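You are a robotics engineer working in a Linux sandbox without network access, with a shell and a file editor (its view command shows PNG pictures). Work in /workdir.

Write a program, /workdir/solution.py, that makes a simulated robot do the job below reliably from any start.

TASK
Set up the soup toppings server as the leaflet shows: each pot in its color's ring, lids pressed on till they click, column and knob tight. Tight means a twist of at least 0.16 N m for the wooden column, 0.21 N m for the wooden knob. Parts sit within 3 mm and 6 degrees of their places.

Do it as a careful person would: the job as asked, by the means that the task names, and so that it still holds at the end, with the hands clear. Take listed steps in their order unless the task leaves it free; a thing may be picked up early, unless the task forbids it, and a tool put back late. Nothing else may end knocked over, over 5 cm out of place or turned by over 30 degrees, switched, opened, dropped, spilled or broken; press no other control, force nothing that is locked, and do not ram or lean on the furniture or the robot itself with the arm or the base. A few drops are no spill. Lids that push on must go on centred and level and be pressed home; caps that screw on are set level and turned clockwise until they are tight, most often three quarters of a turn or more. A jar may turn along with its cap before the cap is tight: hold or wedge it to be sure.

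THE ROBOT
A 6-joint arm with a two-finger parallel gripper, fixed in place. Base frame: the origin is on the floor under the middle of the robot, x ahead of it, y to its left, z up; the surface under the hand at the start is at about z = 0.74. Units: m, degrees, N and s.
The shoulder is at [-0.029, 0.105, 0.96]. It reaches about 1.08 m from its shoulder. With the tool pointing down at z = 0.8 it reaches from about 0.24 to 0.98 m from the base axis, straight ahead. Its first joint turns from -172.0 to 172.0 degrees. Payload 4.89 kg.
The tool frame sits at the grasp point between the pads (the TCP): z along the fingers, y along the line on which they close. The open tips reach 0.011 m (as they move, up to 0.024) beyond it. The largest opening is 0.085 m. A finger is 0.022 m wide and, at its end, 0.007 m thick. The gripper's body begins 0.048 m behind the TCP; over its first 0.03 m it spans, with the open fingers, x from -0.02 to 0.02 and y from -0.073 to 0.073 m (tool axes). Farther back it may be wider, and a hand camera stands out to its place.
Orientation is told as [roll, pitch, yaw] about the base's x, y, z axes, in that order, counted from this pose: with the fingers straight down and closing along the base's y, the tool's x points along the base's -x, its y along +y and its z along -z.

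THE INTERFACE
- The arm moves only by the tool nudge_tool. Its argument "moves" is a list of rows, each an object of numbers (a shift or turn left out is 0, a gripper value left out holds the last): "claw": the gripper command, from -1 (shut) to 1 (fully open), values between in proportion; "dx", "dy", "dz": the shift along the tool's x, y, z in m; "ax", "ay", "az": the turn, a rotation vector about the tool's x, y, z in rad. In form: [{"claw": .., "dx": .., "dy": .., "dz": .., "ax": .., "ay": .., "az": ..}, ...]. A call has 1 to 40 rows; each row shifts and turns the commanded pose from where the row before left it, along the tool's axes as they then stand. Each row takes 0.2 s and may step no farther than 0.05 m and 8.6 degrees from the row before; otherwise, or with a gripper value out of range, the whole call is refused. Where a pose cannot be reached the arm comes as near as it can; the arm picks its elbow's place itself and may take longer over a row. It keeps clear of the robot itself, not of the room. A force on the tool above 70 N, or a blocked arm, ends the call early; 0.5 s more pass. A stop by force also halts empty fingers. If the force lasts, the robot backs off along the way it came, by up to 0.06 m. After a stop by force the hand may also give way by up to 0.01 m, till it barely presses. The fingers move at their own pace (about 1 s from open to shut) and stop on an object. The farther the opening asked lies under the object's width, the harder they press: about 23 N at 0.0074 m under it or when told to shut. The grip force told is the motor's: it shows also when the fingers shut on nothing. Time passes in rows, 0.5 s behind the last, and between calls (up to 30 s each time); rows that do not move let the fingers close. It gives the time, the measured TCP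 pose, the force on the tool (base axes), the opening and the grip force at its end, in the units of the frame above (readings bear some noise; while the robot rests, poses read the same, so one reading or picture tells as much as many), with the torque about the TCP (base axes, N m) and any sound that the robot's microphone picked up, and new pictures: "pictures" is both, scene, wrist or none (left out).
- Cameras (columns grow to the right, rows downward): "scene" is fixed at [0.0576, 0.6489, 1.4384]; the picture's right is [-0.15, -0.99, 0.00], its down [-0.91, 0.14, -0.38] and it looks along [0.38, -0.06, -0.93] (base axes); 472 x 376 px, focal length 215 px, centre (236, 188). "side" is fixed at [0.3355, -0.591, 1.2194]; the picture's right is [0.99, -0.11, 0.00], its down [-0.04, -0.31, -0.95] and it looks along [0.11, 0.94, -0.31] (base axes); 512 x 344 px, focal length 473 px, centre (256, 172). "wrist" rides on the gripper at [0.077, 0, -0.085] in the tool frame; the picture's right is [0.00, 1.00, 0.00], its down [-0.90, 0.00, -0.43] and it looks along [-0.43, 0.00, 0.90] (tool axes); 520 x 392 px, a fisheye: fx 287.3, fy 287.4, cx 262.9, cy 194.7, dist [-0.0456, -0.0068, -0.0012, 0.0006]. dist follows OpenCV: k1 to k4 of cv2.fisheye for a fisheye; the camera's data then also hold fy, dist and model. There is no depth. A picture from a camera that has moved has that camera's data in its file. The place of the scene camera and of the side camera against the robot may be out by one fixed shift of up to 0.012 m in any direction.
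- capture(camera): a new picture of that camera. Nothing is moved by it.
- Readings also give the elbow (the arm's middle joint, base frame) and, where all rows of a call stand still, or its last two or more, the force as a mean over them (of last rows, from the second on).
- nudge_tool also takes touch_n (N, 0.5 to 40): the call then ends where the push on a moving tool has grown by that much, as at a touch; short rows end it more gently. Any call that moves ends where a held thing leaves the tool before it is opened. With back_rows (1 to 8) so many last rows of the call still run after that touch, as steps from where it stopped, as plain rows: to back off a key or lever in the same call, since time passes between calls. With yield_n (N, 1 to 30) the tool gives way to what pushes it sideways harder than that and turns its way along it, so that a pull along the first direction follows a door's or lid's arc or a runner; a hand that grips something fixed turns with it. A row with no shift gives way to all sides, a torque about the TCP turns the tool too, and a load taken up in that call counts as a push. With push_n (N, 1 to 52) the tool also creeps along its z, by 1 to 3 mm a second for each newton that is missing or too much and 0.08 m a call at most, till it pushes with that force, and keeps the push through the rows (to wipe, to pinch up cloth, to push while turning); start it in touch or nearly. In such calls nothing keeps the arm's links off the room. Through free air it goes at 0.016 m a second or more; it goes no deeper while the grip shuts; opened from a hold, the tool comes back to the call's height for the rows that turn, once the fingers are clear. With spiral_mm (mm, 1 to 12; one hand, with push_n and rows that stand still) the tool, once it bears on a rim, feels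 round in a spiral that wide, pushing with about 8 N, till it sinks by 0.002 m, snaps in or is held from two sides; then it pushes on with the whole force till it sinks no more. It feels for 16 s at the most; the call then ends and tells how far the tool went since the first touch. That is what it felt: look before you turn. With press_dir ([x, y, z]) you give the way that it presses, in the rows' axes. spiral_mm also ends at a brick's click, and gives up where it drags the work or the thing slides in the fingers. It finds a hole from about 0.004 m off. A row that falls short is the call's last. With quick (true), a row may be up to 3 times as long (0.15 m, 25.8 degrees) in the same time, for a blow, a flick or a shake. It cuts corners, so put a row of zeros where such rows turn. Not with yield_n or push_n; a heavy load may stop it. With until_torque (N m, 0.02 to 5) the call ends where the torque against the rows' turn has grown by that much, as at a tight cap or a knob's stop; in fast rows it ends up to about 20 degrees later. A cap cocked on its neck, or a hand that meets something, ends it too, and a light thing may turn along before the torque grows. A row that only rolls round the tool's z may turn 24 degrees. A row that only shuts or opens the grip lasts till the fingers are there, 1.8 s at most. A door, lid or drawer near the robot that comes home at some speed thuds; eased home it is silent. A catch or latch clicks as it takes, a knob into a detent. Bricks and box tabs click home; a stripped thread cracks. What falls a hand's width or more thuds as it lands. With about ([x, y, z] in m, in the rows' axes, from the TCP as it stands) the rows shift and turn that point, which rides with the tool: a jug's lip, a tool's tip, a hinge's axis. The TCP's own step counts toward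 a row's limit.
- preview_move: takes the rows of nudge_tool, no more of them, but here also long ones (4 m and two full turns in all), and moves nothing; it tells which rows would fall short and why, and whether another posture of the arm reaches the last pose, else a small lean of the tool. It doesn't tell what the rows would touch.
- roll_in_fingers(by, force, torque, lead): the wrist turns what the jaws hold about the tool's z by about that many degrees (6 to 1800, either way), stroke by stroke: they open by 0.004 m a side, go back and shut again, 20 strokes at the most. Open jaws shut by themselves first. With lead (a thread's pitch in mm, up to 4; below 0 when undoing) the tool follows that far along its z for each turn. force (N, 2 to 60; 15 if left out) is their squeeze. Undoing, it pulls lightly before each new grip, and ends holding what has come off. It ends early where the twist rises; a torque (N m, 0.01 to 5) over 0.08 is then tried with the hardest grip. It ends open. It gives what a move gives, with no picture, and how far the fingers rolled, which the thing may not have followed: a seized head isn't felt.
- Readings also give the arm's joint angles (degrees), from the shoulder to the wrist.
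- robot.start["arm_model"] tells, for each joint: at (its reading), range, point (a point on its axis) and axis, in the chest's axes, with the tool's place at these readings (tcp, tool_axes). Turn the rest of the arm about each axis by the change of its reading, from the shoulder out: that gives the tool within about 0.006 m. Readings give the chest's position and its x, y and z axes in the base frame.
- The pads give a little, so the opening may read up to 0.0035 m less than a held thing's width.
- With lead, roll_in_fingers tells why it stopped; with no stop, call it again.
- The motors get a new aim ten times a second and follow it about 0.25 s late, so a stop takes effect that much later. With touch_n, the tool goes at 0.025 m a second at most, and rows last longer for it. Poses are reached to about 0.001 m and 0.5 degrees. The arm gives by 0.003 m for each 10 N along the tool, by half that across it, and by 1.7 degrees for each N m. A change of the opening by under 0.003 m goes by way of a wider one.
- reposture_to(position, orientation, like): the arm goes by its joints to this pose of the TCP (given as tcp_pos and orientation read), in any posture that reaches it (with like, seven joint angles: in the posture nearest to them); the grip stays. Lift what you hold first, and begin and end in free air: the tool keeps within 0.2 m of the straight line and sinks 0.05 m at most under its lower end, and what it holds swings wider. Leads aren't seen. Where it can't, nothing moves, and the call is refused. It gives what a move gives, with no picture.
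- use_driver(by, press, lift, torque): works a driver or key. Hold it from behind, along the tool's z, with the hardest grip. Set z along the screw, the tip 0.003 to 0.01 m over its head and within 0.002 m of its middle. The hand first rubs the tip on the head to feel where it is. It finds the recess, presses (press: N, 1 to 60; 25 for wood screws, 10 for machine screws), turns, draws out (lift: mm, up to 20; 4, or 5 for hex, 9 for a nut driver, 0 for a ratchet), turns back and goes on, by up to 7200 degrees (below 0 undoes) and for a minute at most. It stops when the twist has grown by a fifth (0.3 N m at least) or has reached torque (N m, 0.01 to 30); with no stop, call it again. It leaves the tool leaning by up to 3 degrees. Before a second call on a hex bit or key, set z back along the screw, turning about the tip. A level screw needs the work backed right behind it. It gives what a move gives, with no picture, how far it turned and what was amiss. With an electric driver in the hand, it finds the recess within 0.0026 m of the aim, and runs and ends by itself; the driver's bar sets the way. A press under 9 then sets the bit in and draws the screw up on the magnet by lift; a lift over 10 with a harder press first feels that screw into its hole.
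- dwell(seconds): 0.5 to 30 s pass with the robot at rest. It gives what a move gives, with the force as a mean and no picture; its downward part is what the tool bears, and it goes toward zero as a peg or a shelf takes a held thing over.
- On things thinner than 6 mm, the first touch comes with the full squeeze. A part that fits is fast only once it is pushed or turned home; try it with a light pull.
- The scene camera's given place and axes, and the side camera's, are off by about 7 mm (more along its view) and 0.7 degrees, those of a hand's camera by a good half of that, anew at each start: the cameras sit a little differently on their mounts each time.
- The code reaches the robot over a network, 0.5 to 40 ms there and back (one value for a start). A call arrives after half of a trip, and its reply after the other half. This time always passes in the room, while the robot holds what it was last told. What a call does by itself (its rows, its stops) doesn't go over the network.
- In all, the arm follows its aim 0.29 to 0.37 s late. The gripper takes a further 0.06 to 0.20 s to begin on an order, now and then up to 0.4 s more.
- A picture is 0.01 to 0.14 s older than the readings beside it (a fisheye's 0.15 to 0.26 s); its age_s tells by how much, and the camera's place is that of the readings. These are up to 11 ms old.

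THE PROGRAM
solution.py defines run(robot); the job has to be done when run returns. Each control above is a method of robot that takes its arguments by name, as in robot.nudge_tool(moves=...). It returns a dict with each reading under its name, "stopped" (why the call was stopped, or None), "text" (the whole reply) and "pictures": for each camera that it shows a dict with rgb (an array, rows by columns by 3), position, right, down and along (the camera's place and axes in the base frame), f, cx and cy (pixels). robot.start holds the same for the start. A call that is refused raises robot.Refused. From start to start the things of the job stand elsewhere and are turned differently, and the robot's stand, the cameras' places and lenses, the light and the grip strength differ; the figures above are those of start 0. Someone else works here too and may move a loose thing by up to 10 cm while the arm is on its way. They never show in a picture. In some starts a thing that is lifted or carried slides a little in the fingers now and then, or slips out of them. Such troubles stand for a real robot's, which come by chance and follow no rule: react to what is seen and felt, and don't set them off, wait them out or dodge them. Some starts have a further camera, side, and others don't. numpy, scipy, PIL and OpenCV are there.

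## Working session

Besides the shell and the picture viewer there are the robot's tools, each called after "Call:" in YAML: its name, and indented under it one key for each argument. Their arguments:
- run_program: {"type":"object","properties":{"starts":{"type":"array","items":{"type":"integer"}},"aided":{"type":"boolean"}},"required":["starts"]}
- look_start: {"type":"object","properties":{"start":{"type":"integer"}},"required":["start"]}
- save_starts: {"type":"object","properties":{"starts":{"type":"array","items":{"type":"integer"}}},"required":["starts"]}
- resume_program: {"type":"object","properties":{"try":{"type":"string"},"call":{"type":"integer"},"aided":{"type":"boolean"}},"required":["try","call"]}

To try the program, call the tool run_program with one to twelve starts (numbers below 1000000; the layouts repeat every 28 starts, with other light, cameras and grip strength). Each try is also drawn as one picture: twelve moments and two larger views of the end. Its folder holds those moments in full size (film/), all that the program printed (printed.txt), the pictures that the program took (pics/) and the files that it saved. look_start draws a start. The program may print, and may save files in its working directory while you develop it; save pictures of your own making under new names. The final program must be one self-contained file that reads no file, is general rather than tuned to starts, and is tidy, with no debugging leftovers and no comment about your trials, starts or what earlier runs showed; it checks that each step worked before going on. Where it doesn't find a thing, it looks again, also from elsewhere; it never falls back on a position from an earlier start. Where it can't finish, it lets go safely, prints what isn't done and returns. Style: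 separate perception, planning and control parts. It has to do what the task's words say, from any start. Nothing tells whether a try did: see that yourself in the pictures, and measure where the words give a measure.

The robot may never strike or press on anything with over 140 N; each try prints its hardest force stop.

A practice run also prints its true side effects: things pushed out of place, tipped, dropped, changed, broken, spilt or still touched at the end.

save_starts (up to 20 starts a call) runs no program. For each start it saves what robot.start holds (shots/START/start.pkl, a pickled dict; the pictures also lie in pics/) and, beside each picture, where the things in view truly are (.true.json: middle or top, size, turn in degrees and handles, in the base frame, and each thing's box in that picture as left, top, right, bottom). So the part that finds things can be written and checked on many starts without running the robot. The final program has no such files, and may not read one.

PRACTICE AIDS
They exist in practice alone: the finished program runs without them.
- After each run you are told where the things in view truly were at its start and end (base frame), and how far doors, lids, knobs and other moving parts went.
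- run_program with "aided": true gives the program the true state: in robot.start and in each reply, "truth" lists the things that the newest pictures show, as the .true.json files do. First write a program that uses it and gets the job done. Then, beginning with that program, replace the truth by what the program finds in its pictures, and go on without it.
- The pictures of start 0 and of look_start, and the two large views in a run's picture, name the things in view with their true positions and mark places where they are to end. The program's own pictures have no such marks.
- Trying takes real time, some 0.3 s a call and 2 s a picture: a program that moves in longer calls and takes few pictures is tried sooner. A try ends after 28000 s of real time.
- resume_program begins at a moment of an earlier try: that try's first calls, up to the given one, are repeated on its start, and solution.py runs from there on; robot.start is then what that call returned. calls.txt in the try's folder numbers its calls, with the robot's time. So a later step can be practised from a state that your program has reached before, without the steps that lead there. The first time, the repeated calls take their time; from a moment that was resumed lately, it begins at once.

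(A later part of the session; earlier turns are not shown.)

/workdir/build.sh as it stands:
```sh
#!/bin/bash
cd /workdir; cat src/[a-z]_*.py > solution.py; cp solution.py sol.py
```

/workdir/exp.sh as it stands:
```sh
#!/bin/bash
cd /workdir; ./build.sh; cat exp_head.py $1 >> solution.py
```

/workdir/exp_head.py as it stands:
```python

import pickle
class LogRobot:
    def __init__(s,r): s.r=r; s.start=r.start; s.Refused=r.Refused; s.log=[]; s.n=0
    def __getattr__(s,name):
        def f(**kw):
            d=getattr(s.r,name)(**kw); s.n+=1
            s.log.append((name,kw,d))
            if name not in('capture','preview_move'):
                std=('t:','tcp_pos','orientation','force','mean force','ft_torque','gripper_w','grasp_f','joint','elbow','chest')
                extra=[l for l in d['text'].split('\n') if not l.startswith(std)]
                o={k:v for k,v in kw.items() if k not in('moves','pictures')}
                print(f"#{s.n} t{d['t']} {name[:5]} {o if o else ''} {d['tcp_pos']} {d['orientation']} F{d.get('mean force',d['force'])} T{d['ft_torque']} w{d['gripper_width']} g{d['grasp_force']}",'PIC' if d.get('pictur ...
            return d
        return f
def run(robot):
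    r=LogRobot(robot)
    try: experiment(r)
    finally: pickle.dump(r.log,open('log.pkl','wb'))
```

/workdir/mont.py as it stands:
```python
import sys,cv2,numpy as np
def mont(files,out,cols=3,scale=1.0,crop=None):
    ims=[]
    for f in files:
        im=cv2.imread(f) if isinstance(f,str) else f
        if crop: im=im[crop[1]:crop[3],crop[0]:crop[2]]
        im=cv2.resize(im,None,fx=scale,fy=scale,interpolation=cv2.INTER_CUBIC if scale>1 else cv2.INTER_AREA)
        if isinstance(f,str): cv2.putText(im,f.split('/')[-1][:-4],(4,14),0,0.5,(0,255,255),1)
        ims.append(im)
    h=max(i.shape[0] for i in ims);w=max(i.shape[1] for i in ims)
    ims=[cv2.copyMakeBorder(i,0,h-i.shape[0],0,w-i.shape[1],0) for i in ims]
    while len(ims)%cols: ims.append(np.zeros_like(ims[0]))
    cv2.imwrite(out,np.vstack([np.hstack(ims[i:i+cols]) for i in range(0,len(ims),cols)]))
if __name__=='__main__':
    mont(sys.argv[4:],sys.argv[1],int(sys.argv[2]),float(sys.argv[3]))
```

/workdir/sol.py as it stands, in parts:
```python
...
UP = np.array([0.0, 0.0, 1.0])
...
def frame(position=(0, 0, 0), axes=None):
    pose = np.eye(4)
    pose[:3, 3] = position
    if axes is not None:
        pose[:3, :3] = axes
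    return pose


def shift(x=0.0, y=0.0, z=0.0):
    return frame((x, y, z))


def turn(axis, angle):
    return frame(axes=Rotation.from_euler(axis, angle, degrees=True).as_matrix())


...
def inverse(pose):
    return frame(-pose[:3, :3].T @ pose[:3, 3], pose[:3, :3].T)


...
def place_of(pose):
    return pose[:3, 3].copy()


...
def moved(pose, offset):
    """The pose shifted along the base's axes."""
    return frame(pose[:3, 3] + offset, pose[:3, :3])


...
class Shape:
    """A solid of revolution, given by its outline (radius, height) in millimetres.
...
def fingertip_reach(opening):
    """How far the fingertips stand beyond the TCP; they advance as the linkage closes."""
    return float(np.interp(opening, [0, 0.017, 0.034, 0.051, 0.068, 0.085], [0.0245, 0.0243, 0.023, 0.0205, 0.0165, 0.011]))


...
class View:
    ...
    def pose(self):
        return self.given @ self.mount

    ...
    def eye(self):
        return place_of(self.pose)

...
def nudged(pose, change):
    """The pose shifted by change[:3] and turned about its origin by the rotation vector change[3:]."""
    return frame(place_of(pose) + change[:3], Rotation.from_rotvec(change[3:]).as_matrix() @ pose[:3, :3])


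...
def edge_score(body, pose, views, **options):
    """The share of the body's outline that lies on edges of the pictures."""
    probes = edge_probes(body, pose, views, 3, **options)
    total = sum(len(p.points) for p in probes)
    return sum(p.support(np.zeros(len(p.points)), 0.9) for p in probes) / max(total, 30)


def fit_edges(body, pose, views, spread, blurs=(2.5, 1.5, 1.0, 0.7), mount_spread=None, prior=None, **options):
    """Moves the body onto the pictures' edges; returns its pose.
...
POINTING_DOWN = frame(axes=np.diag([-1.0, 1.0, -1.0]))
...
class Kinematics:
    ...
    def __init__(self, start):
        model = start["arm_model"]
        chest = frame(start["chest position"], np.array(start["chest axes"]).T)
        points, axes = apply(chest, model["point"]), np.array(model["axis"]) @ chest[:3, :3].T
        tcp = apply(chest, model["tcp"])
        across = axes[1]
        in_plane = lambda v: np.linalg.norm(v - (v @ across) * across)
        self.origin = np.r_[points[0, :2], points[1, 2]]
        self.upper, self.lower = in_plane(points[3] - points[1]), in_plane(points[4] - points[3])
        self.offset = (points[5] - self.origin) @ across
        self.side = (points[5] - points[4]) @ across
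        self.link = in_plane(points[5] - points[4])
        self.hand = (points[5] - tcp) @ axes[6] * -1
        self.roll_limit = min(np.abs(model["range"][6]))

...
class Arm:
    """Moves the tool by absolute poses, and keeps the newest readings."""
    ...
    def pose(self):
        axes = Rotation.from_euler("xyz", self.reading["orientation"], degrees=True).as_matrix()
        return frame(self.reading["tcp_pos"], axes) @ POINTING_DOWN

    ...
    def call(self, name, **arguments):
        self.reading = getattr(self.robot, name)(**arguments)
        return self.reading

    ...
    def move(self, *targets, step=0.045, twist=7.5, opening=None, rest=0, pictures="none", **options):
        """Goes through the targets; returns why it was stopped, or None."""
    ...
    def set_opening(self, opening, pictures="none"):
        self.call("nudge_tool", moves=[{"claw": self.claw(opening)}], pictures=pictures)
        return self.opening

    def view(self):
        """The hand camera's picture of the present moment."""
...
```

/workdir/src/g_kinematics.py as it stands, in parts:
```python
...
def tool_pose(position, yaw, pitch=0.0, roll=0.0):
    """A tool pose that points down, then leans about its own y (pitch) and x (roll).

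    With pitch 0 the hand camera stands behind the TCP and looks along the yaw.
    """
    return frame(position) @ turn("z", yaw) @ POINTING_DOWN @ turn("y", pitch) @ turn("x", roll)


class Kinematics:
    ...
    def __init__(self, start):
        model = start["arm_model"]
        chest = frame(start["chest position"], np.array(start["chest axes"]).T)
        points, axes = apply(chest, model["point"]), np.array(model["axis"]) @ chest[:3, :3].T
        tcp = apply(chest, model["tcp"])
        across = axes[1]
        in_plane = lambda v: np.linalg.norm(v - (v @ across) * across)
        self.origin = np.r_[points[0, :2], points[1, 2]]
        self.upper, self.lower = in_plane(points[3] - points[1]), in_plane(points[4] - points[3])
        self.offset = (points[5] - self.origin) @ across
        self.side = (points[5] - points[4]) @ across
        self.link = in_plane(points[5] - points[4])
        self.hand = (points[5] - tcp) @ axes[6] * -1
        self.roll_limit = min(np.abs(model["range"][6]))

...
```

View /workdir/v/a.png

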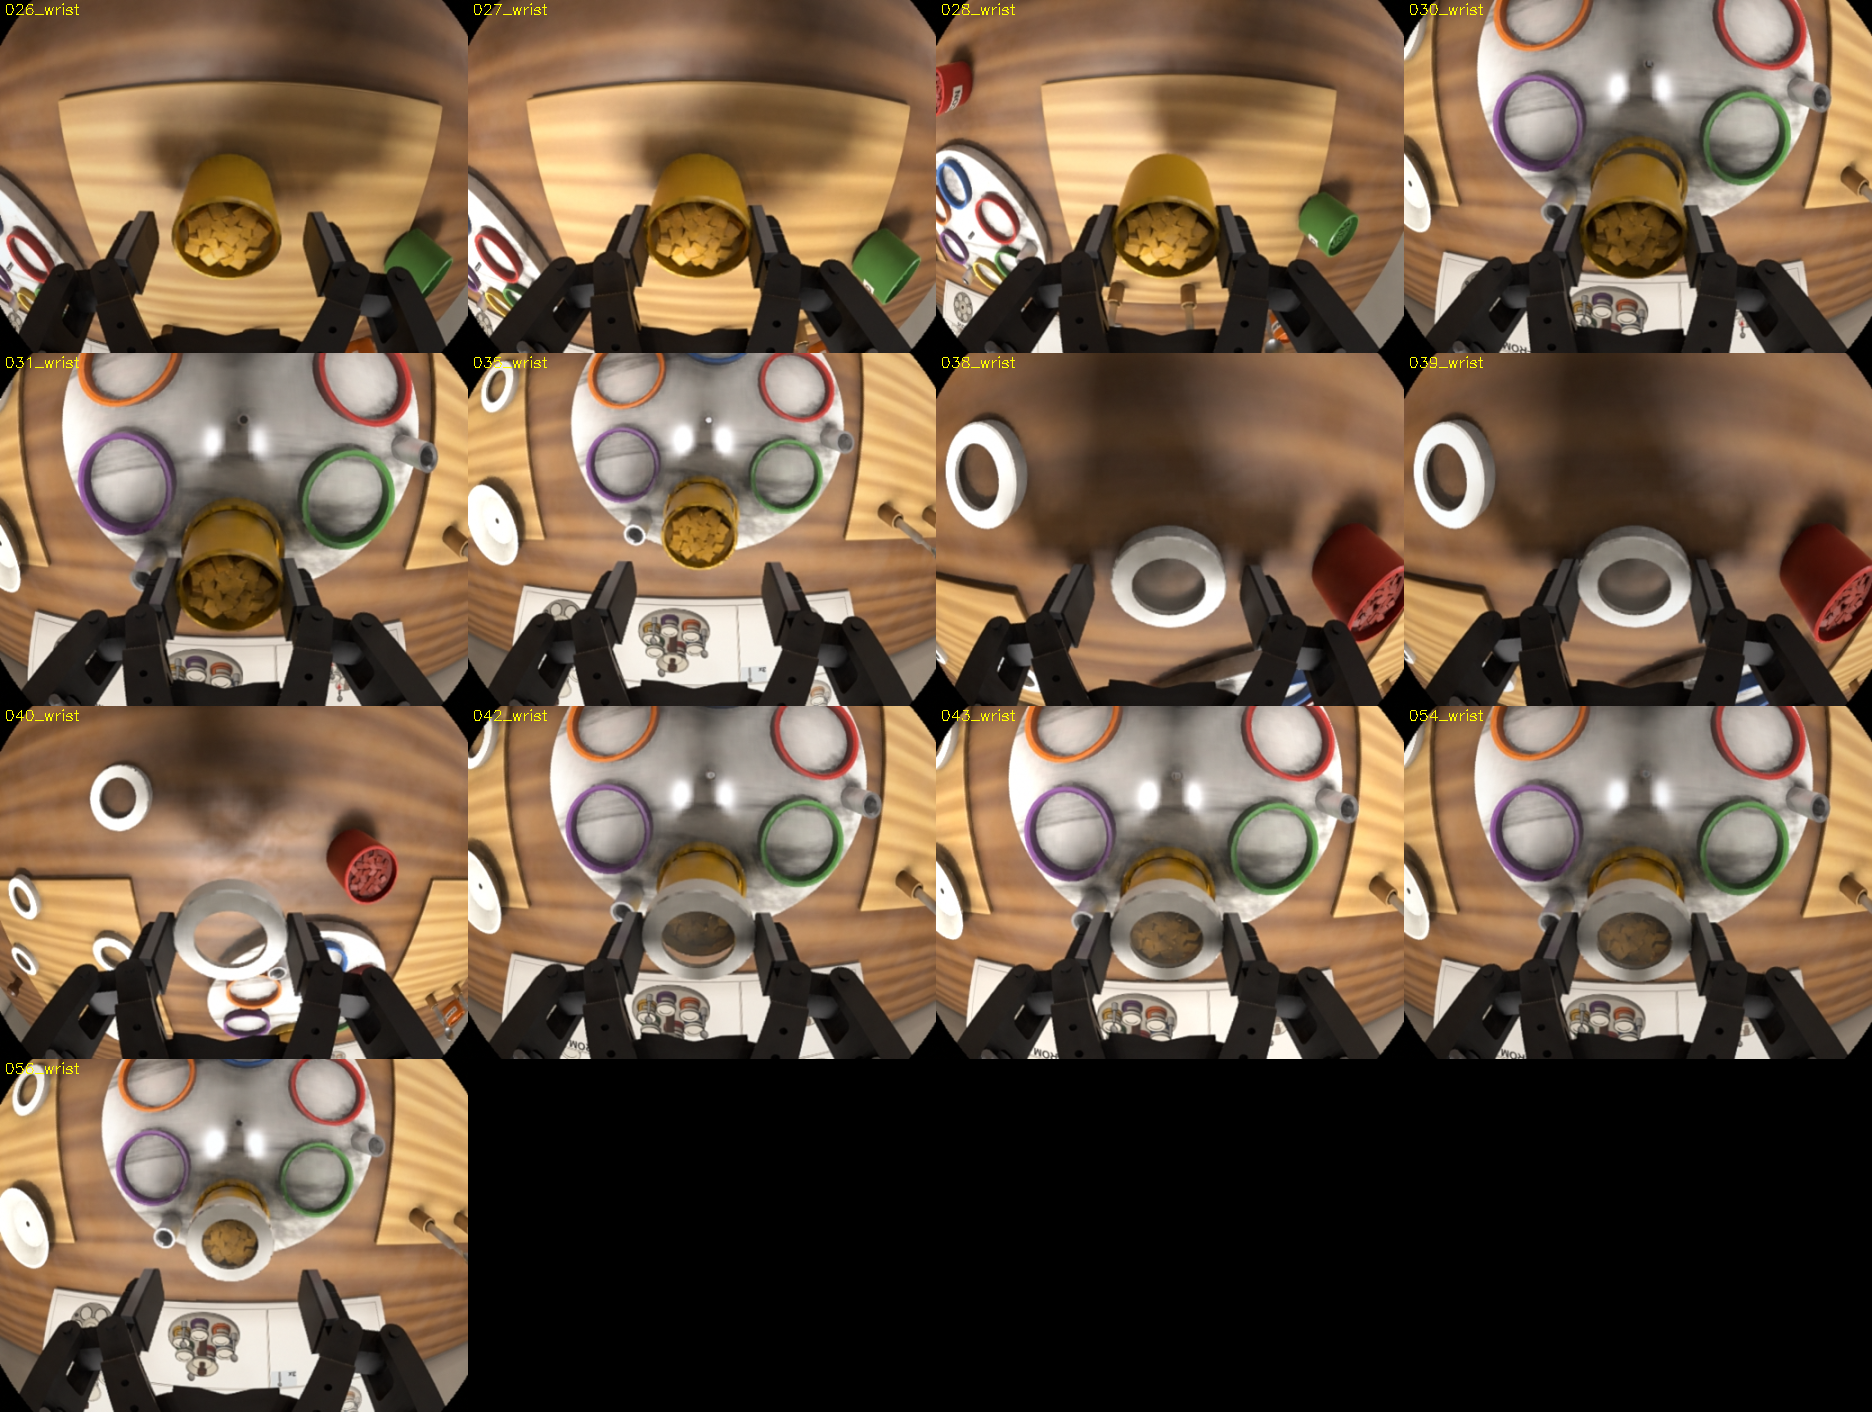

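```bash
cd /workdir; grep -E "^#2[2-6]" runs/006_start0/printed.txt | cut -c1-170; python3 - <<'E'
s=open('src/g_kinematics.py').read()
s=s.replace("self.link = in_plane(points[5] - points[4])","self.link = abs((points[6] - points[5]) @ axes[5])").replace("(points[5] - tcp) @ axes[6] * -1","(tcp - points[5]) @ axes[6]")
open('src/g_kinematics.py','w').write(s)
s=open('exp_head.py').read()
s=s.replace("if not l.startswith(std)]","if not l.startswith(std) and not l.startswith('stopped in row')]").replace("d['stopped'] or ''","(d['stopped'] or '').split(';')[0].replace('the force on the tool changed by as much as was asked','touch')")
open('exp_head.py','w').write(s)
import pickle
L=pickle.load(open('runs/006_start0/log.pkl','rb'));print([k for k in L[33][2]], L[33][2].get('heard'))
E
cat > e2.py <<'E'
def experiment(r):
    a=Arm(r)
    S=shift(.41916,.55686,.762)@turn('z',40.9)
    T=lambda x,y,z,yaw=45,p=0,ro=0: tool_pose([x,y,z],yaw,p,ro)
    def settle(t):
        for i in range(5):
            e=place_of(t)-place_of(a.pose)
            if np.hypot(e[0],e[1])<.0005: break
            a.move(moved(a.aim,e*[1,1,0]))
    print('column')
    c=(.6998,.3469)
    a.move(T(*c,.95),opening=.05)
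    a.move(T(*c,.85),rest=2,pictures='wrist');settle(a.aim)
    a.set_opening(0,'wrist');z0=a.pose[2,3]-.748
    a.move(moved(a.aim,.004*UP),step=.002,rest=2)
    a.move(moved(a.aim,.05*UP),rest=3,pictures='wrist')
    a.move(T(*c,.95),T(.41916,.55686,.95),T(.41916,.55686,.762+z0+.018),rest=2,pictures='wrist');settle(a.aim)
    a.move(moved(a.aim,-.02*UP),touch_n=3,step=.002,pictures='wrist');print('foot',a.pose[2,3]-z0)
    a.call('nudge_tool',moves=[{}]*3,push_n=8,spiral_mm=3,pictures='wrist');print('foot',a.pose[2,3]-z0)
    for i in range(3):
        a.call('roll_in_fingers',by=720,force=20,torque=.25,lead=1.0);print('foot',a.pose[2,3]-z0);a.view()
        if 'rolled' not in a.reading['text']: break
E
./exp.sh e2.py
```

```text
#22 t33.0 nudge  [0.172, 0.6709, 0.7971] [0.0, -0.1, 44.8] F[-0.02, -0.16, 0.16] T[0.0, 0.02, 0.02] w0.0496 g22.7 PIC  
#23 t34.7 nudge  [0.1744, 0.6684, 0.8602] [0.0, -0.1, 44.8] F[-0.07, -0.33, -0.28] T[0.01, 0.0, -0.02] w0.0496 g21.8 PIC  
#24 t37.4 nudge  [0.4774, 0.6047, 0.8228] [0.0, 0.0, 44.8] F[0.55, 0.47, -0.92] T[0.01, 0.0, 0.0] w0.0496 g22.9 PIC  
#25 t39.9 nudge {'touch_n': 4} [0.4759, 0.6045, 0.811] [0.0, -0.1, 44.8] F[0.0, -0.2, 0.2] T[0.02, -0.01, -0.01] w0.0496 g22.4 PIC stopped in row 10: the force on the too
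#26 t40.9 dwell {'seconds': 0.5} [0.476, 0.6045, 0.811] [0.0, -0.1, 44.8] F[0.21, 0.02, -0.08] T[0.02, -0.01, 0.0] w0.0496 g22.6   
['stopped', 'text', 't', 'tcp_pos', 'orientation', 'force', 'ft_torque', 'gripper_width', 'grasp_force', 'joint angles', 'elbow', "joints allow a turn about the tool's z of", 'chest position', 'chest axes', 'heard', 'stopped in row 9', 'pictures'] snap
```

Call:
run_program:
  starts: [0]

```text
start 0: the program ran to its end; ended at 146 s after 22 calls; force stops 0; side effects: none; picture: runs/007_start0/film.png
truly, at the start (base frame, m): marble server middle [0.419, 0.557, 0.765], turned 41.0 degrees; cheese pot middle [0.172, 0.669, 0.772], turned 142.0 degrees; chives pot middle [0.105, 0.827, 0.77], turned 116.0 degrees; bacon pot middle [0.272, 0.447, 0.764], turned 160.0 degrees; croutons pot middle [0.012, 0.594, 0.764], turned 95.0 degrees; carrot pot middle [0.237, 0.988, 0.764], turned 36.0 degrees; onion pot middle [0.079, 0.538, 0.764], turned -89.0 degrees; topping spoon middle [0.219, 0.863, 0.806], turned -45.0 degrees; topping spoon middle [0.279, 0.803, 0.806], turned -45.0 degrees; topping spoon middle [0.339, 0.743, 0.806], turned -45.0 degrees; cracker dish middle [0.652, 0.441, 0.759], turned 150.0 degrees; pot lid middle [0.378, 0.265, 0.746], turned 154.0 degrees; pot lid middle [0.352, 0.376, 0.746], turned -63.0 degrees; pot lid middle [0.561, 0.219, 0.754], turned -119.0 degrees; pot lid middle [0.522, 0.356, 0.754], turned 50.0 degrees; pot lid middle [0.792, 0.363, 0.751], turned 43.0 degrees
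truly, at the end (base frame, m): marble server middle [0.419, 0.557, 0.765], turned 41.0 degrees; cheese pot middle [0.172, 0.669, 0.772], turned 142.0 degrees; chives pot middle [0.105, 0.827, 0.77], turned 116.0 degrees; bacon pot middle [0.272, 0.447, 0.764], turned 160.0 degrees; croutons pot middle [0.012, 0.594, 0.764], turned 95.0 degrees; carrot pot middle [0.237, 0.988, 0.764], turned 36.0 degrees; onion pot middle [0.079, 0.538, 0.764], turned -89.0 degrees; topping spoon middle [0.219, 0.863, 0.806], turned -45.0 degrees; topping spoon middle [0.279, 0.803, 0.806], turned -45.0 degrees; topping spoon middle [0.339, 0.743, 0.806], turned -45.0 degrees; cracker dish middle [0.652, 0.441, 0.759], turned 150.0 degrees; pot lid middle [0.378, 0.265, 0.746], turned 154.0 degrees; pot lid middle [0.352, 0.376, 0.746], turned -63.0 degrees; pot lid middle [0.561, 0.219, 0.754], turned -119.0 degrees; pot lid middle [0.522, 0.356, 0.754], turned 50.0 degrees; pot lid middle [0.792, 0.363, 0.751], turned 43.0 degrees
] [-0.1, 0.1, 44.9] F[0.1, 0.3, -0.3] T[0.01, 0.0, 0.0] w0.0504 g0.2   
#5 t7.1 nudge  [0.6995, 0.3466, 0.8502] [-0.1, 0.1, 44.9] F[-0.5, -0.4, 0.8] T[-0.02, -0.03, -0.01] w0.0504 g0.1   
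#6 t8.6 nudge  [0.6995, 0.3466, 0.8503] [-0.1, 0.1, 44.9] F[0.18, -0.1, 0.48] T[-0.02, 0.0, 0.0] w0.0246 g23.1 PIC  
#7 t10.2 nudge  [0.6992, 0.3469, 0.8538] [-0.1, 0.1, 44.9] F[-0.34, 0.06, -0.37] T[0.01, 0.0, -0.02] w0.0246 g22.7   
#8 t11.9 nudge  [0.6993, 0.3466, 0.905] [-0.1, 0.1, 44.9] F[0.05, 0.22, -0.51] T[0.0, -0.03, 0.01] w0.0246 g22.9 PIC  
#9 t15.3 nudge  [0.4182, 0.5547, 0.8822] [0.1, 0.1, 44.8] F[0.23, 0.1, -1.04] T[0.02, 0.01, -0.02] w0.0246 g23.2 PIC  
#10 t16.2 nudge  [0.4206, 0.5574, 0.8816] [0.1, 0.1, 44.8] F[-1.2, -0.3, -0.3] T[0.01, 0.02, -0.02] w0.0246 g22.1   
#11 t17.1 nudge  [0.4185, 0.5576, 0.8824] [0.1, 0.1, 44.8] F[-0.5, -0.4, -1.3] T[0.04, -0.02, -0.01] w0.0246 g22.7   
#12 t17.9 nudge  [0.4195, 0.5574, 0.8821] [0.1, 0.1, 44.8] F[0.1, 0.2, 0.1] T[0.01, 0.05, 0.01] w0.0246 g23.3   
#13 t18.8 nudge  [0.4194, 0.5564, 0.8821] [0.1, 0.1, 44.8] F[-0.3, -0.7, -0.1] T[-0.02, 0.01, 0.02] w0.0246 g22.5   
#14 t19.6 nudge  [0.4185, 0.5575, 0.8828] [0.1, 0.1, 44.8] F[0.4, -0.5, -0.4] T[0.02, 0.0, 0.04] w0.0246 g23.4   
#15 t21.4 nudge {'touch_n': 3} [0.4196, 0.5574, 0.8746] [0.1, 0.2, 44.8] F[0.6, 0.1, -0.6] T[-0.04, 0.04, -0.02] w0.0246 g23.0 PIC stopped in row 6: touch 
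foot 0.7723000000000001
#16 t28.5 nudge {'push_n': 8, 'spiral_mm': 3} [0.4192, 0.5564, 0.8681] [0.5, -0.3, 44.5] F[-0.03, -1.8, 6.61] T[0.01, 0.0, 0.01] w0.0246 g23.1 PIC stopped in row 3: it sank and bears again, or is held from two sides ['the tool went since the first touch: [0.0001, -0.0004, -0.0003]']
foot 0.7658
#17 t80.8 roll_ {'by': 720, 'force': 20, 'torque': 0.25, 'lead': 1.0} [0.4188, 0.5565, 0.8673] [0.9, -0.5, 44.7] F[0.41, 0.14, -0.07] T[0.0, -0.01, -0.03] w0.0376 g0.2   ['fingers rolled: 720.0', 'strokes: 6']
foot 0.765
#19 t133.3 roll_ {'by': 720, 'force': 20, 'torque': 0.25, 'lead': 1.0} [0.419, 0.556, 0.8673] [1.8, -0.4, 44.8] F[-0.04, -0.2, 0.0] T[-0.02, 0.01, 0.01] w0.0372 g0.0   ['fingers rolled: 720.0', 'strokes: 6']
foot 0.765
#21 t145.9 roll_ {'by': 720, 'force': 20, 'torque': 0.25, 'lead': 1.0} [0.4187, 0.5564, 0.8677] [0.5, -0.2, 33.5] F[0.11, 0.17, 0.19] T[0.0, 0.02, 0.0] w0.0372 g0.1  the twist at the wrist rose to the torque asked for ['fingers rolled: 0.0', 'strokes: 2', 'stopped: the twist at the wrist rose to the torque asked for']
foot 0.7654000000000001
```

```bash
cd /workdir; d=$(ls -d runs/* | tail -1); head -12 $d/printed.txt; python3 mont.py v/a.png 5 0.7 $(ls $d/pics/*wrist.png | tail -n +2)
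```

```text
column
#1 t2.9 nudge  [0.7005, 0.3464, 0.9512] [0.0, 0.2, 45.0] F[0.3, -0.7, -0.1] T[-0.01, 0.04, 0.01] w0.0504 g0.0   
#2 t4.6 nudge  [0.7006, 0.3483, 0.8499] [-0.1, 0.1, 44.9] F[0.26, 0.1, -0.32] T[-0.02, 0.03, -0.01] w0.0504 g0.1 PIC  
#3 t5.4 nudge  [0.7003, 0.3454, 0.8501] [-0.1, 0.1, 44.9] F[-0.1, -1.0, 0.0] T[0.02, 0.01, 0.02] w0.0504 g0.0   
#4 t6.3 nudge  [0.6994, 0.3477, 0.8501] [-0.1, 0.1, 44.9] F[0.1, 0.3, -0.3] T[0.01, 0.0, 0.0] w0.0504 g0.2   
#5 t7.1 nudge  [0.6995, 0.3466, 0.8502] [-0.1, 0.1, 44.9] F[-0.5, -0.4, 0.8] T[-0.02, -0.03, -0.01] w0.0504 g0.1   
#6 t8.6 nudge  [0.6995, 0.3466, 0.8503] [-0.1, 0.1, 44.9] F[0.18, -0.1, 0.48] T[-0.02, 0.0, 0.0] w0.0246 g23.1 PIC  
#7 t10.2 nudge  [0.6992, 0.3469, 0.8538] [-0.1, 0.1, 44.9] F[-0.34, 0.06, -0.37] T[0.01, 0.0, -0.02] w0.0246 g22.7   
#8 t11.9 nudge  [0.6993, 0.3466, 0.905] [-0.1, 0.1, 44.9] F[0.05, 0.22, -0.51] T[0.0, -0.03, 0.01] w0.0246 g22.9 PIC  
#9 t15.3 nudge  [0.4182, 0.5547, 0.8822] [0.1, 0.1, 44.8] F[0.23, 0.1, -1.04] T[0.02, 0.01, -0.02] w0.0246 g23.2 PIC  
#10 t16.2 nudge  [0.4206, 0.5574, 0.8816] [0.1, 0.1, 44.8] F[-1.2, -0.3, -0.3] T[0.01, 0.02, -0.02] w0.0246 g22.1   
#11 t17.1 nudge  [0.4185, 0.5576, 0.8824] [0.1, 0.1, 44.8] F[-0.5, -0.4, -1.3] T[0.04, -0.02, -0.01] w0.0246 g22.7   
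```

View /workdir/v/a.png

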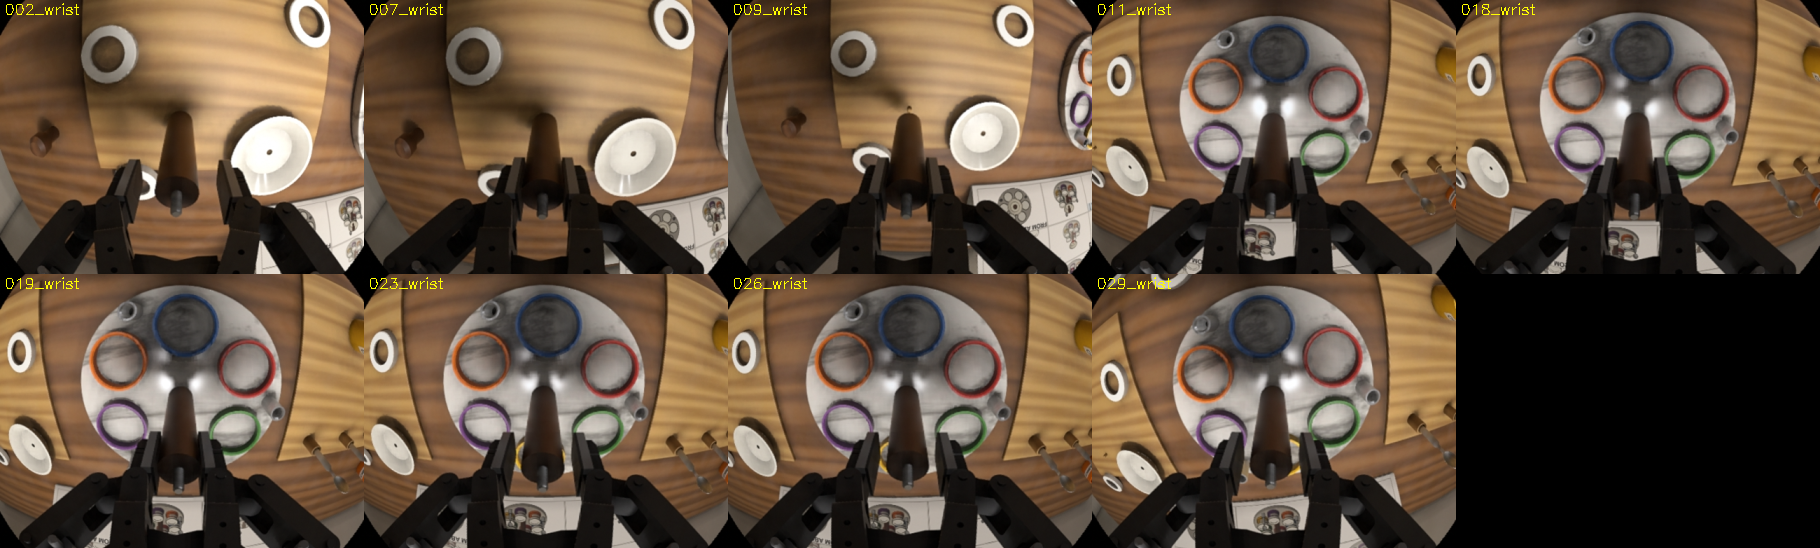

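```bash
cd /workdir
python3 - <<'E'
s=open('exp_head.py').read()
s=s.replace("    r=LogRobot(robot)\n","    r=LogRobot(robot)\n    if 'arm_model' not in r.start: r.start=dict(r.start,arm_model=ARM_MODEL)\n")
import pickle
s+="\nARM_MODEL="+repr(pickle.load(open('shots/0/start.pkl','rb'))['arm_model'])+"\n"
open('exp_head.py','w').write(s)
E
cat > e3.py <<'E'
def experiment(r):
    a=Arm(r)
    S=shift(.41916,.55686,.762)@turn('z',40.9)
    T=lambda x,y,z,yaw=45,p=0,ro=0: tool_pose([x,y,z],yaw,p,ro)
    def settle(t):
        for i in range(5):
            e=place_of(t)-place_of(a.pose)
            if np.hypot(e[0],e[1])<.0005: break
            a.move(moved(a.aim,.6*e*[1,1,0]))
    a.move(T(.41916,.55686,.865))
    a.set_opening(0)
    for i in range(4):
        a.move(a.aim@turn('z',1.0),rest=2)
    a.move(a.aim@turn('z',10),twist=1,until_torque=.3)
    a.set_opening(.05)
    a.move(T(.41916,.55686,.93),rest=2,pictures='wrist')
    print('dish')
    D=shift(.6517,.4417,.748)
    lean=38
    def G(D,yaw,out=0,w=.003):
        tip=np.array([0,-.0415+.0085*np.tan(np.radians(lean)),.0135-.0085+.002])
        g=D@turn('z',yaw)@frame(tip)@POINTING_DOWN@turn('x',-lean)
        return g@shift(0,0,-fingertip_reach(w)-out)
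    g=G(D,-45);print(g[:3,2],place_of(g))
    a.move(moved(G(D,-45,.04),.1*UP),opening=.014)
    a.move(G(D,-45,.03),rest=2,pictures='wrist')
    a.move(g,step=.003,touch_n=3,pictures='both')
    a.set_opening(0,'wrist')
    a.move(moved(a.aim,.03*UP),step=.01,rest=2,pictures='wrist');r.capture(camera='side')
    a.move(moved(a.aim,.15*UP),rest=2,pictures='wrist')
E
./exp.sh e3.py; tail -3 runs/007_start0/calls.txt
```

```text
20 133.3 s capture
21 145.9 s roll_in_fingers
22 145.9 s capture
```

Call:
resume_program:
  try: "runs/007_start0"
  call: 21

```text
start 0: the program ran to its end; ended at 172 s after 16 calls; force stops 0; side effects: server dish is still touched; picture: runs/008_start0/film.png
truly, at the start (base frame, m): marble server middle [0.419, 0.557, 0.765], turned 41.0 degrees; cheese pot middle [0.172, 0.669, 0.772], turned 142.0 degrees; chives pot middle [0.105, 0.827, 0.77], turned 116.0 degrees; bacon pot middle [0.272, 0.447, 0.764], turned 160.0 degrees; croutons pot middle [0.012, 0.594, 0.764], turned 95.0 degrees; carrot pot middle [0.237, 0.988, 0.764], turned 36.0 degrees; onion pot middle [0.079, 0.538, 0.764], turned -89.0 degrees; topping spoon middle [0.219, 0.863, 0.806], turned -45.0 degrees; topping spoon middle [0.279, 0.803, 0.806], turned -45.0 degrees; topping spoon middle [0.339, 0.743, 0.806], turned -45.0 degrees; cracker dish middle [0.652, 0.441, 0.759], turned 150.0 degrees; pot lid middle [0.378, 0.265, 0.746], turned 154.0 degrees; pot lid middle [0.352, 0.376, 0.746], turned -63.0 degrees; pot lid middle [0.561, 0.219, 0.754], turned -119.0 degrees; pot lid middle [0.522, 0.356, 0.754], turned 50.0 degrees; pot lid middle [0.792, 0.363, 0.751], turned 43.0 degrees
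truly, at the end (base frame, m): marble server middle [0.419, 0.557, 0.765], turned 41.0 degrees; cheese pot middle [0.172, 0.669, 0.772], turned 142.0 degrees; chives pot middle [0.105, 0.827, 0.77], turned 116.0 degrees; bacon pot middle [0.272, 0.447, 0.764], turned 160.0 degrees; croutons pot middle [0.012, 0.594, 0.764], turned 95.0 degrees; carrot pot middle [0.237, 0.988, 0.764], turned 36.0 degrees; onion pot middle [0.079, 0.538, 0.764], turned -89.0 degrees; topping spoon middle [0.219, 0.863, 0.806], turned -45.0 degrees; topping spoon middle [0.279, 0.803, 0.806], turned -45.0 degrees; topping spoon middle [0.339, 0.743, 0.806], turned -45.0 degrees; cracker dish middle [0.649, 0.438, 0.937], turned 150.0 degrees; pot lid middle [0.378, 0.265, 0.746], turned 154.0 degrees; pot lid middle [0.352, 0.376, 0.746], turned -63.0 degrees; pot lid middle [0.561, 0.219, 0.754], turned -119.0 degrees; pot lid middle [0.522, 0.356, 0.754], turned 50.0 degrees; pot lid middle [0.792, 0.363, 0.751], turned 43.0 degrees
#1 t146.9 nudge  [0.4189, 0.5566, 0.8646] [0.2, 0.1, 45.2] F[-0.1, 0.0, 0.3] T[-0.02, 0.03, -0.01] w0.037 g0.1   
#2 t148.3 nudge  [0.419, 0.5566, 0.8648] [0.2, 0.1, 45.3] F[0.27, -0.36, 0.13] T[-0.02, -0.04, 0.0] w0.0248 g22.2   
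#3 t149.6 nudge  [0.4191, 0.5568, 0.8648] [0.1, 0.1, 44.6] F[0.45, -2.35, 0.01] T[-0.05, -0.02, 0.13] w0.0248 g23.0   
#4 t150.8 nudge  [0.4193, 0.5568, 0.8647] [0.1, 0.1, 43.3] F[0.29, -0.05, -0.16] T[-0.02, 0.0, 0.12] w0.0248 g22.4   
#5 t152.1 nudge  [0.4193, 0.5568, 0.8647] [0.1, 0.1, 42.5] F[0.24, -0.25, 0.14] T[-0.01, 0.05, 0.14] w0.0248 g22.9   
#6 t153.3 nudge  [0.419, 0.5568, 0.8648] [0.0, 0.0, 41.1] F[2.01, -0.29, -0.04] T[-0.02, -0.01, 0.14] w0.0248 g23.0   
#7 t156.0 nudge {'until_torque': 0.3} [0.4191, 0.5567, 0.8648] [0.1, 0.0, 31.6] F[-0.1, 0.1, -0.1] T[-0.02, -0.01, 0.25] w0.0245 g22.8   
#8 t157.2 nudge  [0.4191, 0.5567, 0.8648] [0.1, 0.0, 31.0] F[-0.33, 0.05, -0.22] T[0.01, 0.01, 0.04] w0.0501 g0.0   
#9 t158.7 nudge  [0.4194, 0.5581, 0.9291] [0.1, -0.1, 45.0] F[-0.27, -0.18, 0.32] T[0.03, 0.01, 0.01] w0.0501 g0.0 PIC  
dish
[ 0.4353384   0.4353384  -0.78801075] [0.61640049 0.40640049 0.77427845]
#10 t162.0 nudge  [0.5979, 0.3902, 0.9064] [38.0, 0.3, -44.9] F[0.5, 0.5, -0.3] T[-0.04, -0.02, 0.01] w0.0142 g0.1   
#11 t163.7 nudge  [0.6038, 0.3938, 0.7982] [38.1, 0.3, -44.8] F[0.17, 0.06, -0.21] T[0.03, 0.01, -0.01] w0.0142 g0.0 PIC  
#12 t166.8 nudge {'touch_n': 3} [0.6167, 0.4062, 0.7747] [38.0, 0.3, -44.8] F[-0.5, 0.3, 0.6] T[-0.02, 0.03, 0.0] w0.0142 g0.0 PIC stopped in row 11: touch 
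#13 t168.1 nudge  [0.6167, 0.4062, 0.775] [38.2, 0.3, -44.8] F[-0.17, -0.07, 0.6] T[0.03, -0.06, 0.03] w0.0051 g21.0 PIC  
#14 t170.0 nudge  [0.6164, 0.4063, 0.8052] [38.0, 0.3, -44.8] F[0.1, -0.11, -0.7] T[-0.01, 0.08, -0.01] w0.0051 g21.3 PIC  
#16 t171.8 nudge  [0.6135, 0.4032, 0.9538] [38.0, 0.3, -44.8] F[-0.11, 0.15, -0.79] T[-0.03, 0.02, -0.03] w0.0051 g21.0 PIC
```

```bash
cd /workdir; d=$(ls -d runs/* | tail -1); echo $d; head -7 $d/printed.txt; python3 mont.py v/a.png 4 0.9 $(ls $d/pics/*.png | grep -v "000_\|scene" | tail -7)
```

```text
runs/008_start0
#1 t146.9 nudge  [0.4189, 0.5566, 0.8646] [0.2, 0.1, 45.2] F[-0.1, 0.0, 0.3] T[-0.02, 0.03, -0.01] w0.037 g0.1   
#2 t148.3 nudge  [0.419, 0.5566, 0.8648] [0.2, 0.1, 45.3] F[0.27, -0.36, 0.13] T[-0.02, -0.04, 0.0] w0.0248 g22.2   
#3 t149.6 nudge  [0.4191, 0.5568, 0.8648] [0.1, 0.1, 44.6] F[0.45, -2.35, 0.01] T[-0.05, -0.02, 0.13] w0.0248 g23.0   
#4 t150.8 nudge  [0.4193, 0.5568, 0.8647] [0.1, 0.1, 43.3] F[0.29, -0.05, -0.16] T[-0.02, 0.0, 0.12] w0.0248 g22.4   
#5 t152.1 nudge  [0.4193, 0.5568, 0.8647] [0.1, 0.1, 42.5] F[0.24, -0.25, 0.14] T[-0.01, 0.05, 0.14] w0.0248 g22.9   
#6 t153.3 nudge  [0.419, 0.5568, 0.8648] [0.0, 0.0, 41.1] F[2.01, -0.29, -0.04] T[-0.02, -0.01, 0.14] w0.0248 g23.0   
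#7 t156.0 nudge {'until_torque': 0.3} [0.4191, 0.5567, 0.8648] [0.1, 0.0, 31.6] F[-0.1, 0.1, -0.1] T[-0.02, -0.01, 0.25] w0.0245 g22.8   
```

View /workdir/v/a.png

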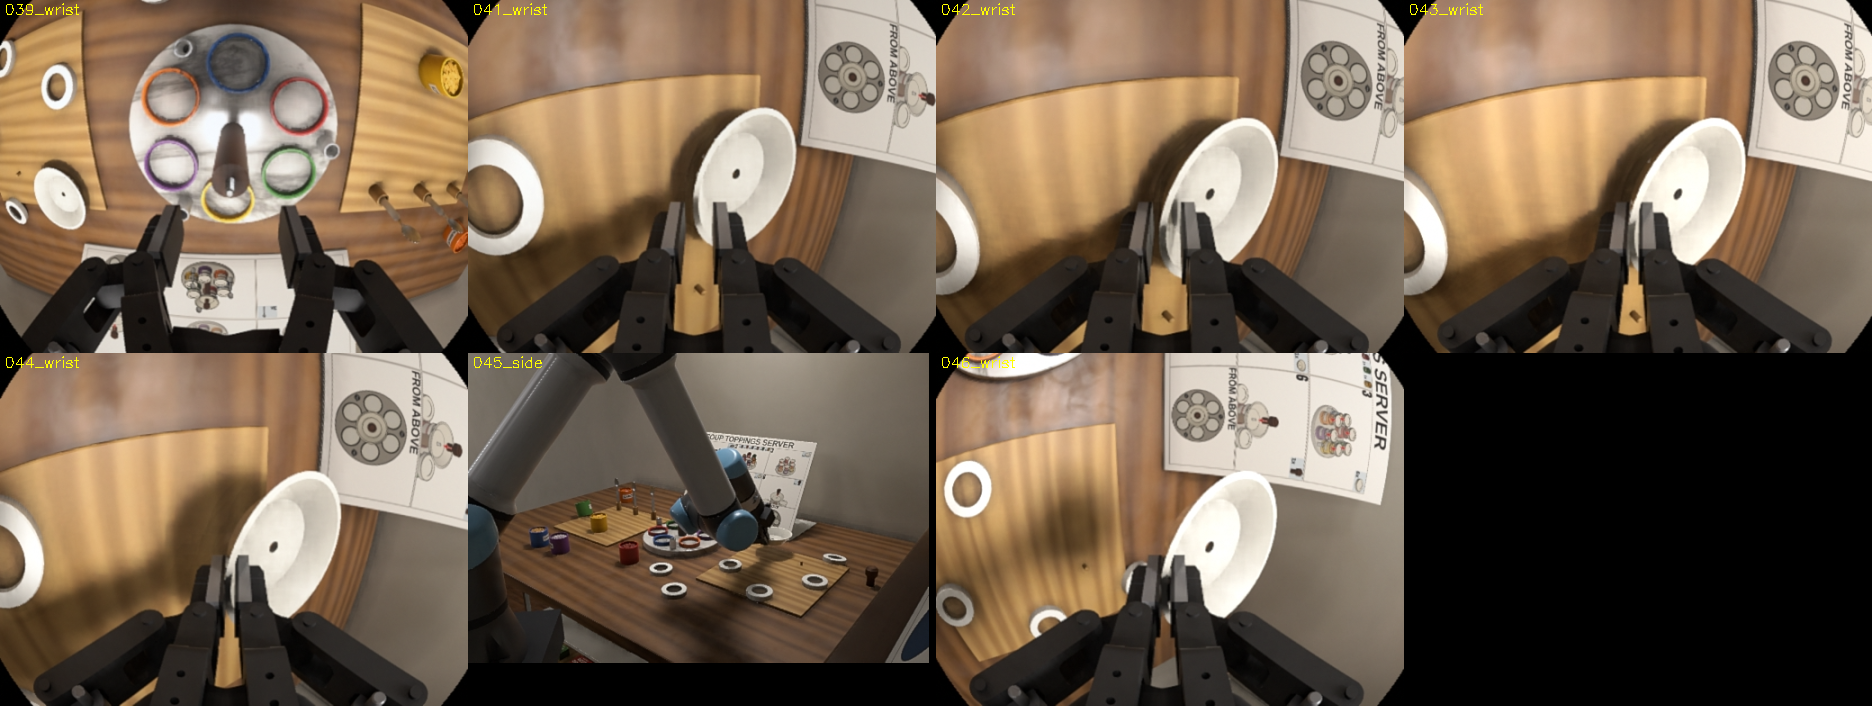

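```bash
cd /workdir
cat > e4.py <<'E'
def experiment(r):
    a=Arm(r)
    T=lambda x,y,z,yaw=45,p=0,ro=0: tool_pose([x,y,z],yaw,p,ro)
    a.move(T(.41916,.55686,.865,90))
    a.set_opening(0)
    import io,contextlib
    out=[]
    for i in range(40):
        with contextlib.redirect_stdout(io.StringIO()):
            a.move(a.aim@turn('z',2.5),twist=1.3);t1=a.reading['ft_torque'][2];h=a.reading.get('heard','')
            a.call('dwell',seconds=1)
        out.append(f"{a.reading['orientation'][2]}:{t1},{a.reading['ft_torque'][2]}{h}{a.reading.get('heard','')}")
    print(' '.join(out))
    a.set_opening(.05)
    a.move(T(.41916,.55686,.93),rest=2,pictures='wrist')
E
./exp.sh e4.py
```

```text
(no output)
```

Call:
resume_program:
  try: "runs/007_start0"
  call: 21

```text
start 0: the program ran to its end; ended at 255 s after 84 calls; force stops 0; side effects: none; picture: runs/009_start0/film.png
truly, at the start (base frame, m): marble server middle [0.419, 0.557, 0.765], turned 41.0 degrees; cheese pot middle [0.172, 0.669, 0.772], turned 142.0 degrees; chives pot middle [0.105, 0.827, 0.77], turned 116.0 degrees; bacon pot middle [0.272, 0.447, 0.764], turned 160.0 degrees; croutons pot middle [0.012, 0.594, 0.764], turned 95.0 degrees; carrot pot middle [0.237, 0.988, 0.764], turned 36.0 degrees; onion pot middle [0.079, 0.538, 0.764], turned -89.0 degrees; topping spoon middle [0.219, 0.863, 0.806], turned -45.0 degrees; topping spoon middle [0.279, 0.803, 0.806], turned -45.0 degrees; topping spoon middle [0.339, 0.743, 0.806], turned -45.0 degrees; cracker dish middle [0.652, 0.441, 0.759], turned 150.0 degrees; pot lid middle [0.378, 0.265, 0.746], turned 154.0 degrees; pot lid middle [0.352, 0.376, 0.746], turned -63.0 degrees; pot lid middle [0.561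, 0.219, 0.754], turned -119.0 degrees; pot lid middle [0.522, 0.356, 0.754], turned 50.0 degrees; pot lid middle [0.792, 0.363, 0.751], turned 43.0 degrees
truly, at the end (base frame, m): marble server middle [0.419, 0.557, 0.765], turned 41.0 degrees; cheese pot middle [0.172, 0.669, 0.772], turned 142.0 degrees; chives pot middle [0.105, 0.827, 0.77], turned 116.0 degrees; bacon pot middle [0.272, 0.447, 0.764], turned 160.0 degrees; croutons pot middle [0.012, 0.594, 0.764], turned 95.0 degrees; carrot pot middle [0.237, 0.988, 0.764], turned 36.0 degrees; onion pot middle [0.079, 0.538, 0.764], turned -89.0 degrees; topping spoon middle [0.219, 0.863, 0.806], turned -45.0 degrees; topping spoon middle [0.279, 0.803, 0.806], turned -45.0 degrees; topping spoon middle [0.339, 0.743, 0.806], turned -45.0 degrees; cracker dish middle [0.652, 0.441, 0.759], turned 150.0 degrees; pot lid middle [0.378, 0.265, 0.746], turned 154.0 degrees; pot lid middle [0.352, 0.376, 0.746], turned -63.0 degrees; pot lid middle [0.561, 0.219, 0.754], turned -119.0 degrees; pot lid middle [0.522, 0.356, 0.754], turned 50.0 degrees; pot lid middle [0.792, 0.363, 0.751], turned 43.0 degrees
#1 t148.1 nudge  [0.4186, 0.5574, 0.8653] [0.2, -0.4, 90.2] F[0.0, 0.1, 0.4] T[-0.03, 0.04, -0.01] w0.037 g0.1   
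#2 t149.6 nudge  [0.4191, 0.5574, 0.8654] [0.1, -0.4, 90.2] F[1.06, -0.14, 0.06] T[-0.01, -0.07, -0.01] w0.0244 g22.2   
88.0:0.3,0.27 85.5:0.36,0.3 83.0:0.24,0.21 80.6:0.28,0.25 77.8:0.18,0.12 75.4:0.24,0.18 72.9:0.17,0.19 70.2:0.13,0.13 67.7:0.12,0.1 65.3:0.14,0.13 62.6:0.02,0.04 60.4:0.18,0.18 58.1:0.31,0.2 55.6:0.32,0.25 53.1:0.27,0.26 50.4:0.24,0.17 48.2:0.25,0.23 45.3:0.15,0.13 42.9:0.21,0.17 40.5:0.17,0.16 37.9:0.14,0.11 35.3:0.08,0.06 32.8:0.08,0.06 30.4:0.15,0.14 28.2:0.28,0.25 25.6:0.3,0.21 23.1:0.26,0.27 20.4:0.18,0.23 18.1:0.25,0.19 15.3:0.21,0.19 12.9:0.17,0.12 10.5:0.13,0.15 7.8:0.11,0.07 5.1:0.09,0.05 2.6:0.06,0.07 0.5:0.17,0.13 -1.8:0.25,0.2 -4.3:0.34,0.28 -7.1:0.22,0.21 -9.6:0.29,0.23
#83 t252.8 nudge  [0.4194, 0.5568, 0.8644] [0.0, 0.0, -10.1] F[0.0, -0.01, 0.74] T[0.01, -0.04, -0.02] w0.0503 g0.0   
#84 t255.4 nudge  [0.42, 0.5569, 0.9307] [0.2, -0.2, 44.9] F[0.22, -0.21, 0.06] T[0.01, -0.04, 0.01] w0.0503 g0.0 PIC
```

```bash
cd /workdir; cat > e5.py <<'E'
def experiment(r):
    a=Arm(r)
    T=lambda x,y,z,yaw=45,p=0,ro=0: tool_pose([x,y,z],yaw,p,ro)
    M=nudged(np.eye(4),np.r_[.0029,.0008,-.0025,np.radians([-.35,.12,-.25])]);a.mount=M
    def settle(t):
        for i in range(5):
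            e=place_of(t)-place_of(a.pose)
            if np.hypot(e[0],e[1])<.0005: break
            a.move(moved(a.aim,.6*e*[1,1,0]))
    a.move(moved(a.aim,.0*UP),rest=1)
    DISH=[(Shape([(3.3,0),(34,0),(50,22),(46,22),(30,4),(3.3,4)],rims=[2,3,4,5],sides=[]),np.eye(4))]
    v=a.view();g=shift(.6487,.4385,.926)
    p=fit_edges(DISH,g,[v],[.004]*3+[4,4,0],(4,2.5,1.5,1,.7))
    print(place_of(p),p[:3,2],edge_score(DISH,p,[v]))
    hold=inverse(a.pose)@p
    tg=lambda z: shift(.41916,.55686,z)@inverse(hold)
    a.move(tg(.93),tg(.888),rest=2);settle(tg(.888));a.view()
    a.move(moved(a.aim,-.025*UP),step=.002,touch_n=2,pictures='wrist');print(place_of(a.pose@hold))
    if (a.pose@hold)[2,3]>.871:
        d=a.pose[:3,:3].T@-UP
        a.call('nudge_tool',moves=[{}]*3,push_n=4,spiral_mm=3,press_dir=list(d),pictures='wrist');a.aim=a.pose;print(place_of(a.pose@hold))
        a.move(moved(a.aim,-.025*UP),step=.002,touch_n=2,pictures='wrist');print(place_of(a.pose@hold))
    a.set_opening(.012)
    a.move(a.aim@shift(0,0,-.04),step=.01)
    a.move(T(.41916,.55686,.97),rest=2,pictures='wrist',opening=.05)
    print('knob')
    k=(.8254,.2409)
    a.move(T(*k,.97,20),T(*k,.79,20),rest=2,pictures='wrist');settle(a.aim)
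    a.set_opening(0,'wrist');z0=a.pose[2,3]-.74
    a.move(T(*k,.97,20),T(.41916,.55686,.97),T(.41916,.55686,.887+z0),rest=2,pictures='wrist');settle(a.aim)
    a.move(moved(a.aim,-.02*UP),touch_n=3,step=.002,pictures='wrist');print('foot',a.pose[2,3]-z0)
    a.call('nudge_tool',moves=[{}]*3,push_n=8,spiral_mm=3,pictures='wrist');print('foot',a.pose[2,3]-z0)
    a.aim=a.pose
    for i in range(7):
        a.move(a.aim@turn('z',140),twist=7.5,until_torque=.12)
        if a.reading['stopped']: break
        a.set_opening(.04)
        a.move(T(.41916,.55686,a.pose[2,3],45+140))
        a.set_opening(0)
        a.move(T(.41916,.55686,a.pose[2,3],45),twist=7.5,until_torque=.12)
        if a.reading['stopped']: break
    for i in range(10):
        a.move(a.aim@turn('z',4),twist=1.3)
    a.set_opening(.05)
    a.move(T(.41916,.55686,.99),rest=2,pictures='wrist')
    print('spoon')
    s=(.279,.803)
    a.move(T(*s,.99,-45),T(*s,.89,-45),rest=2,pictures='wrist',opening=.03)
    a.move(T(*s,.83,-45),step=.005,touch_n=3,pictures='wrist')
    a.set_opening(0,'wrist')
    a.move(T(*s,.87,-45),step=.005,rest=2,pictures='wrist');r.capture(camera='side')
E
./exp.sh e5.py; tail -2 runs/008_start0/calls.txt
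```

```text
36 170.0 s capture
37 171.8 s nudge_tool
```

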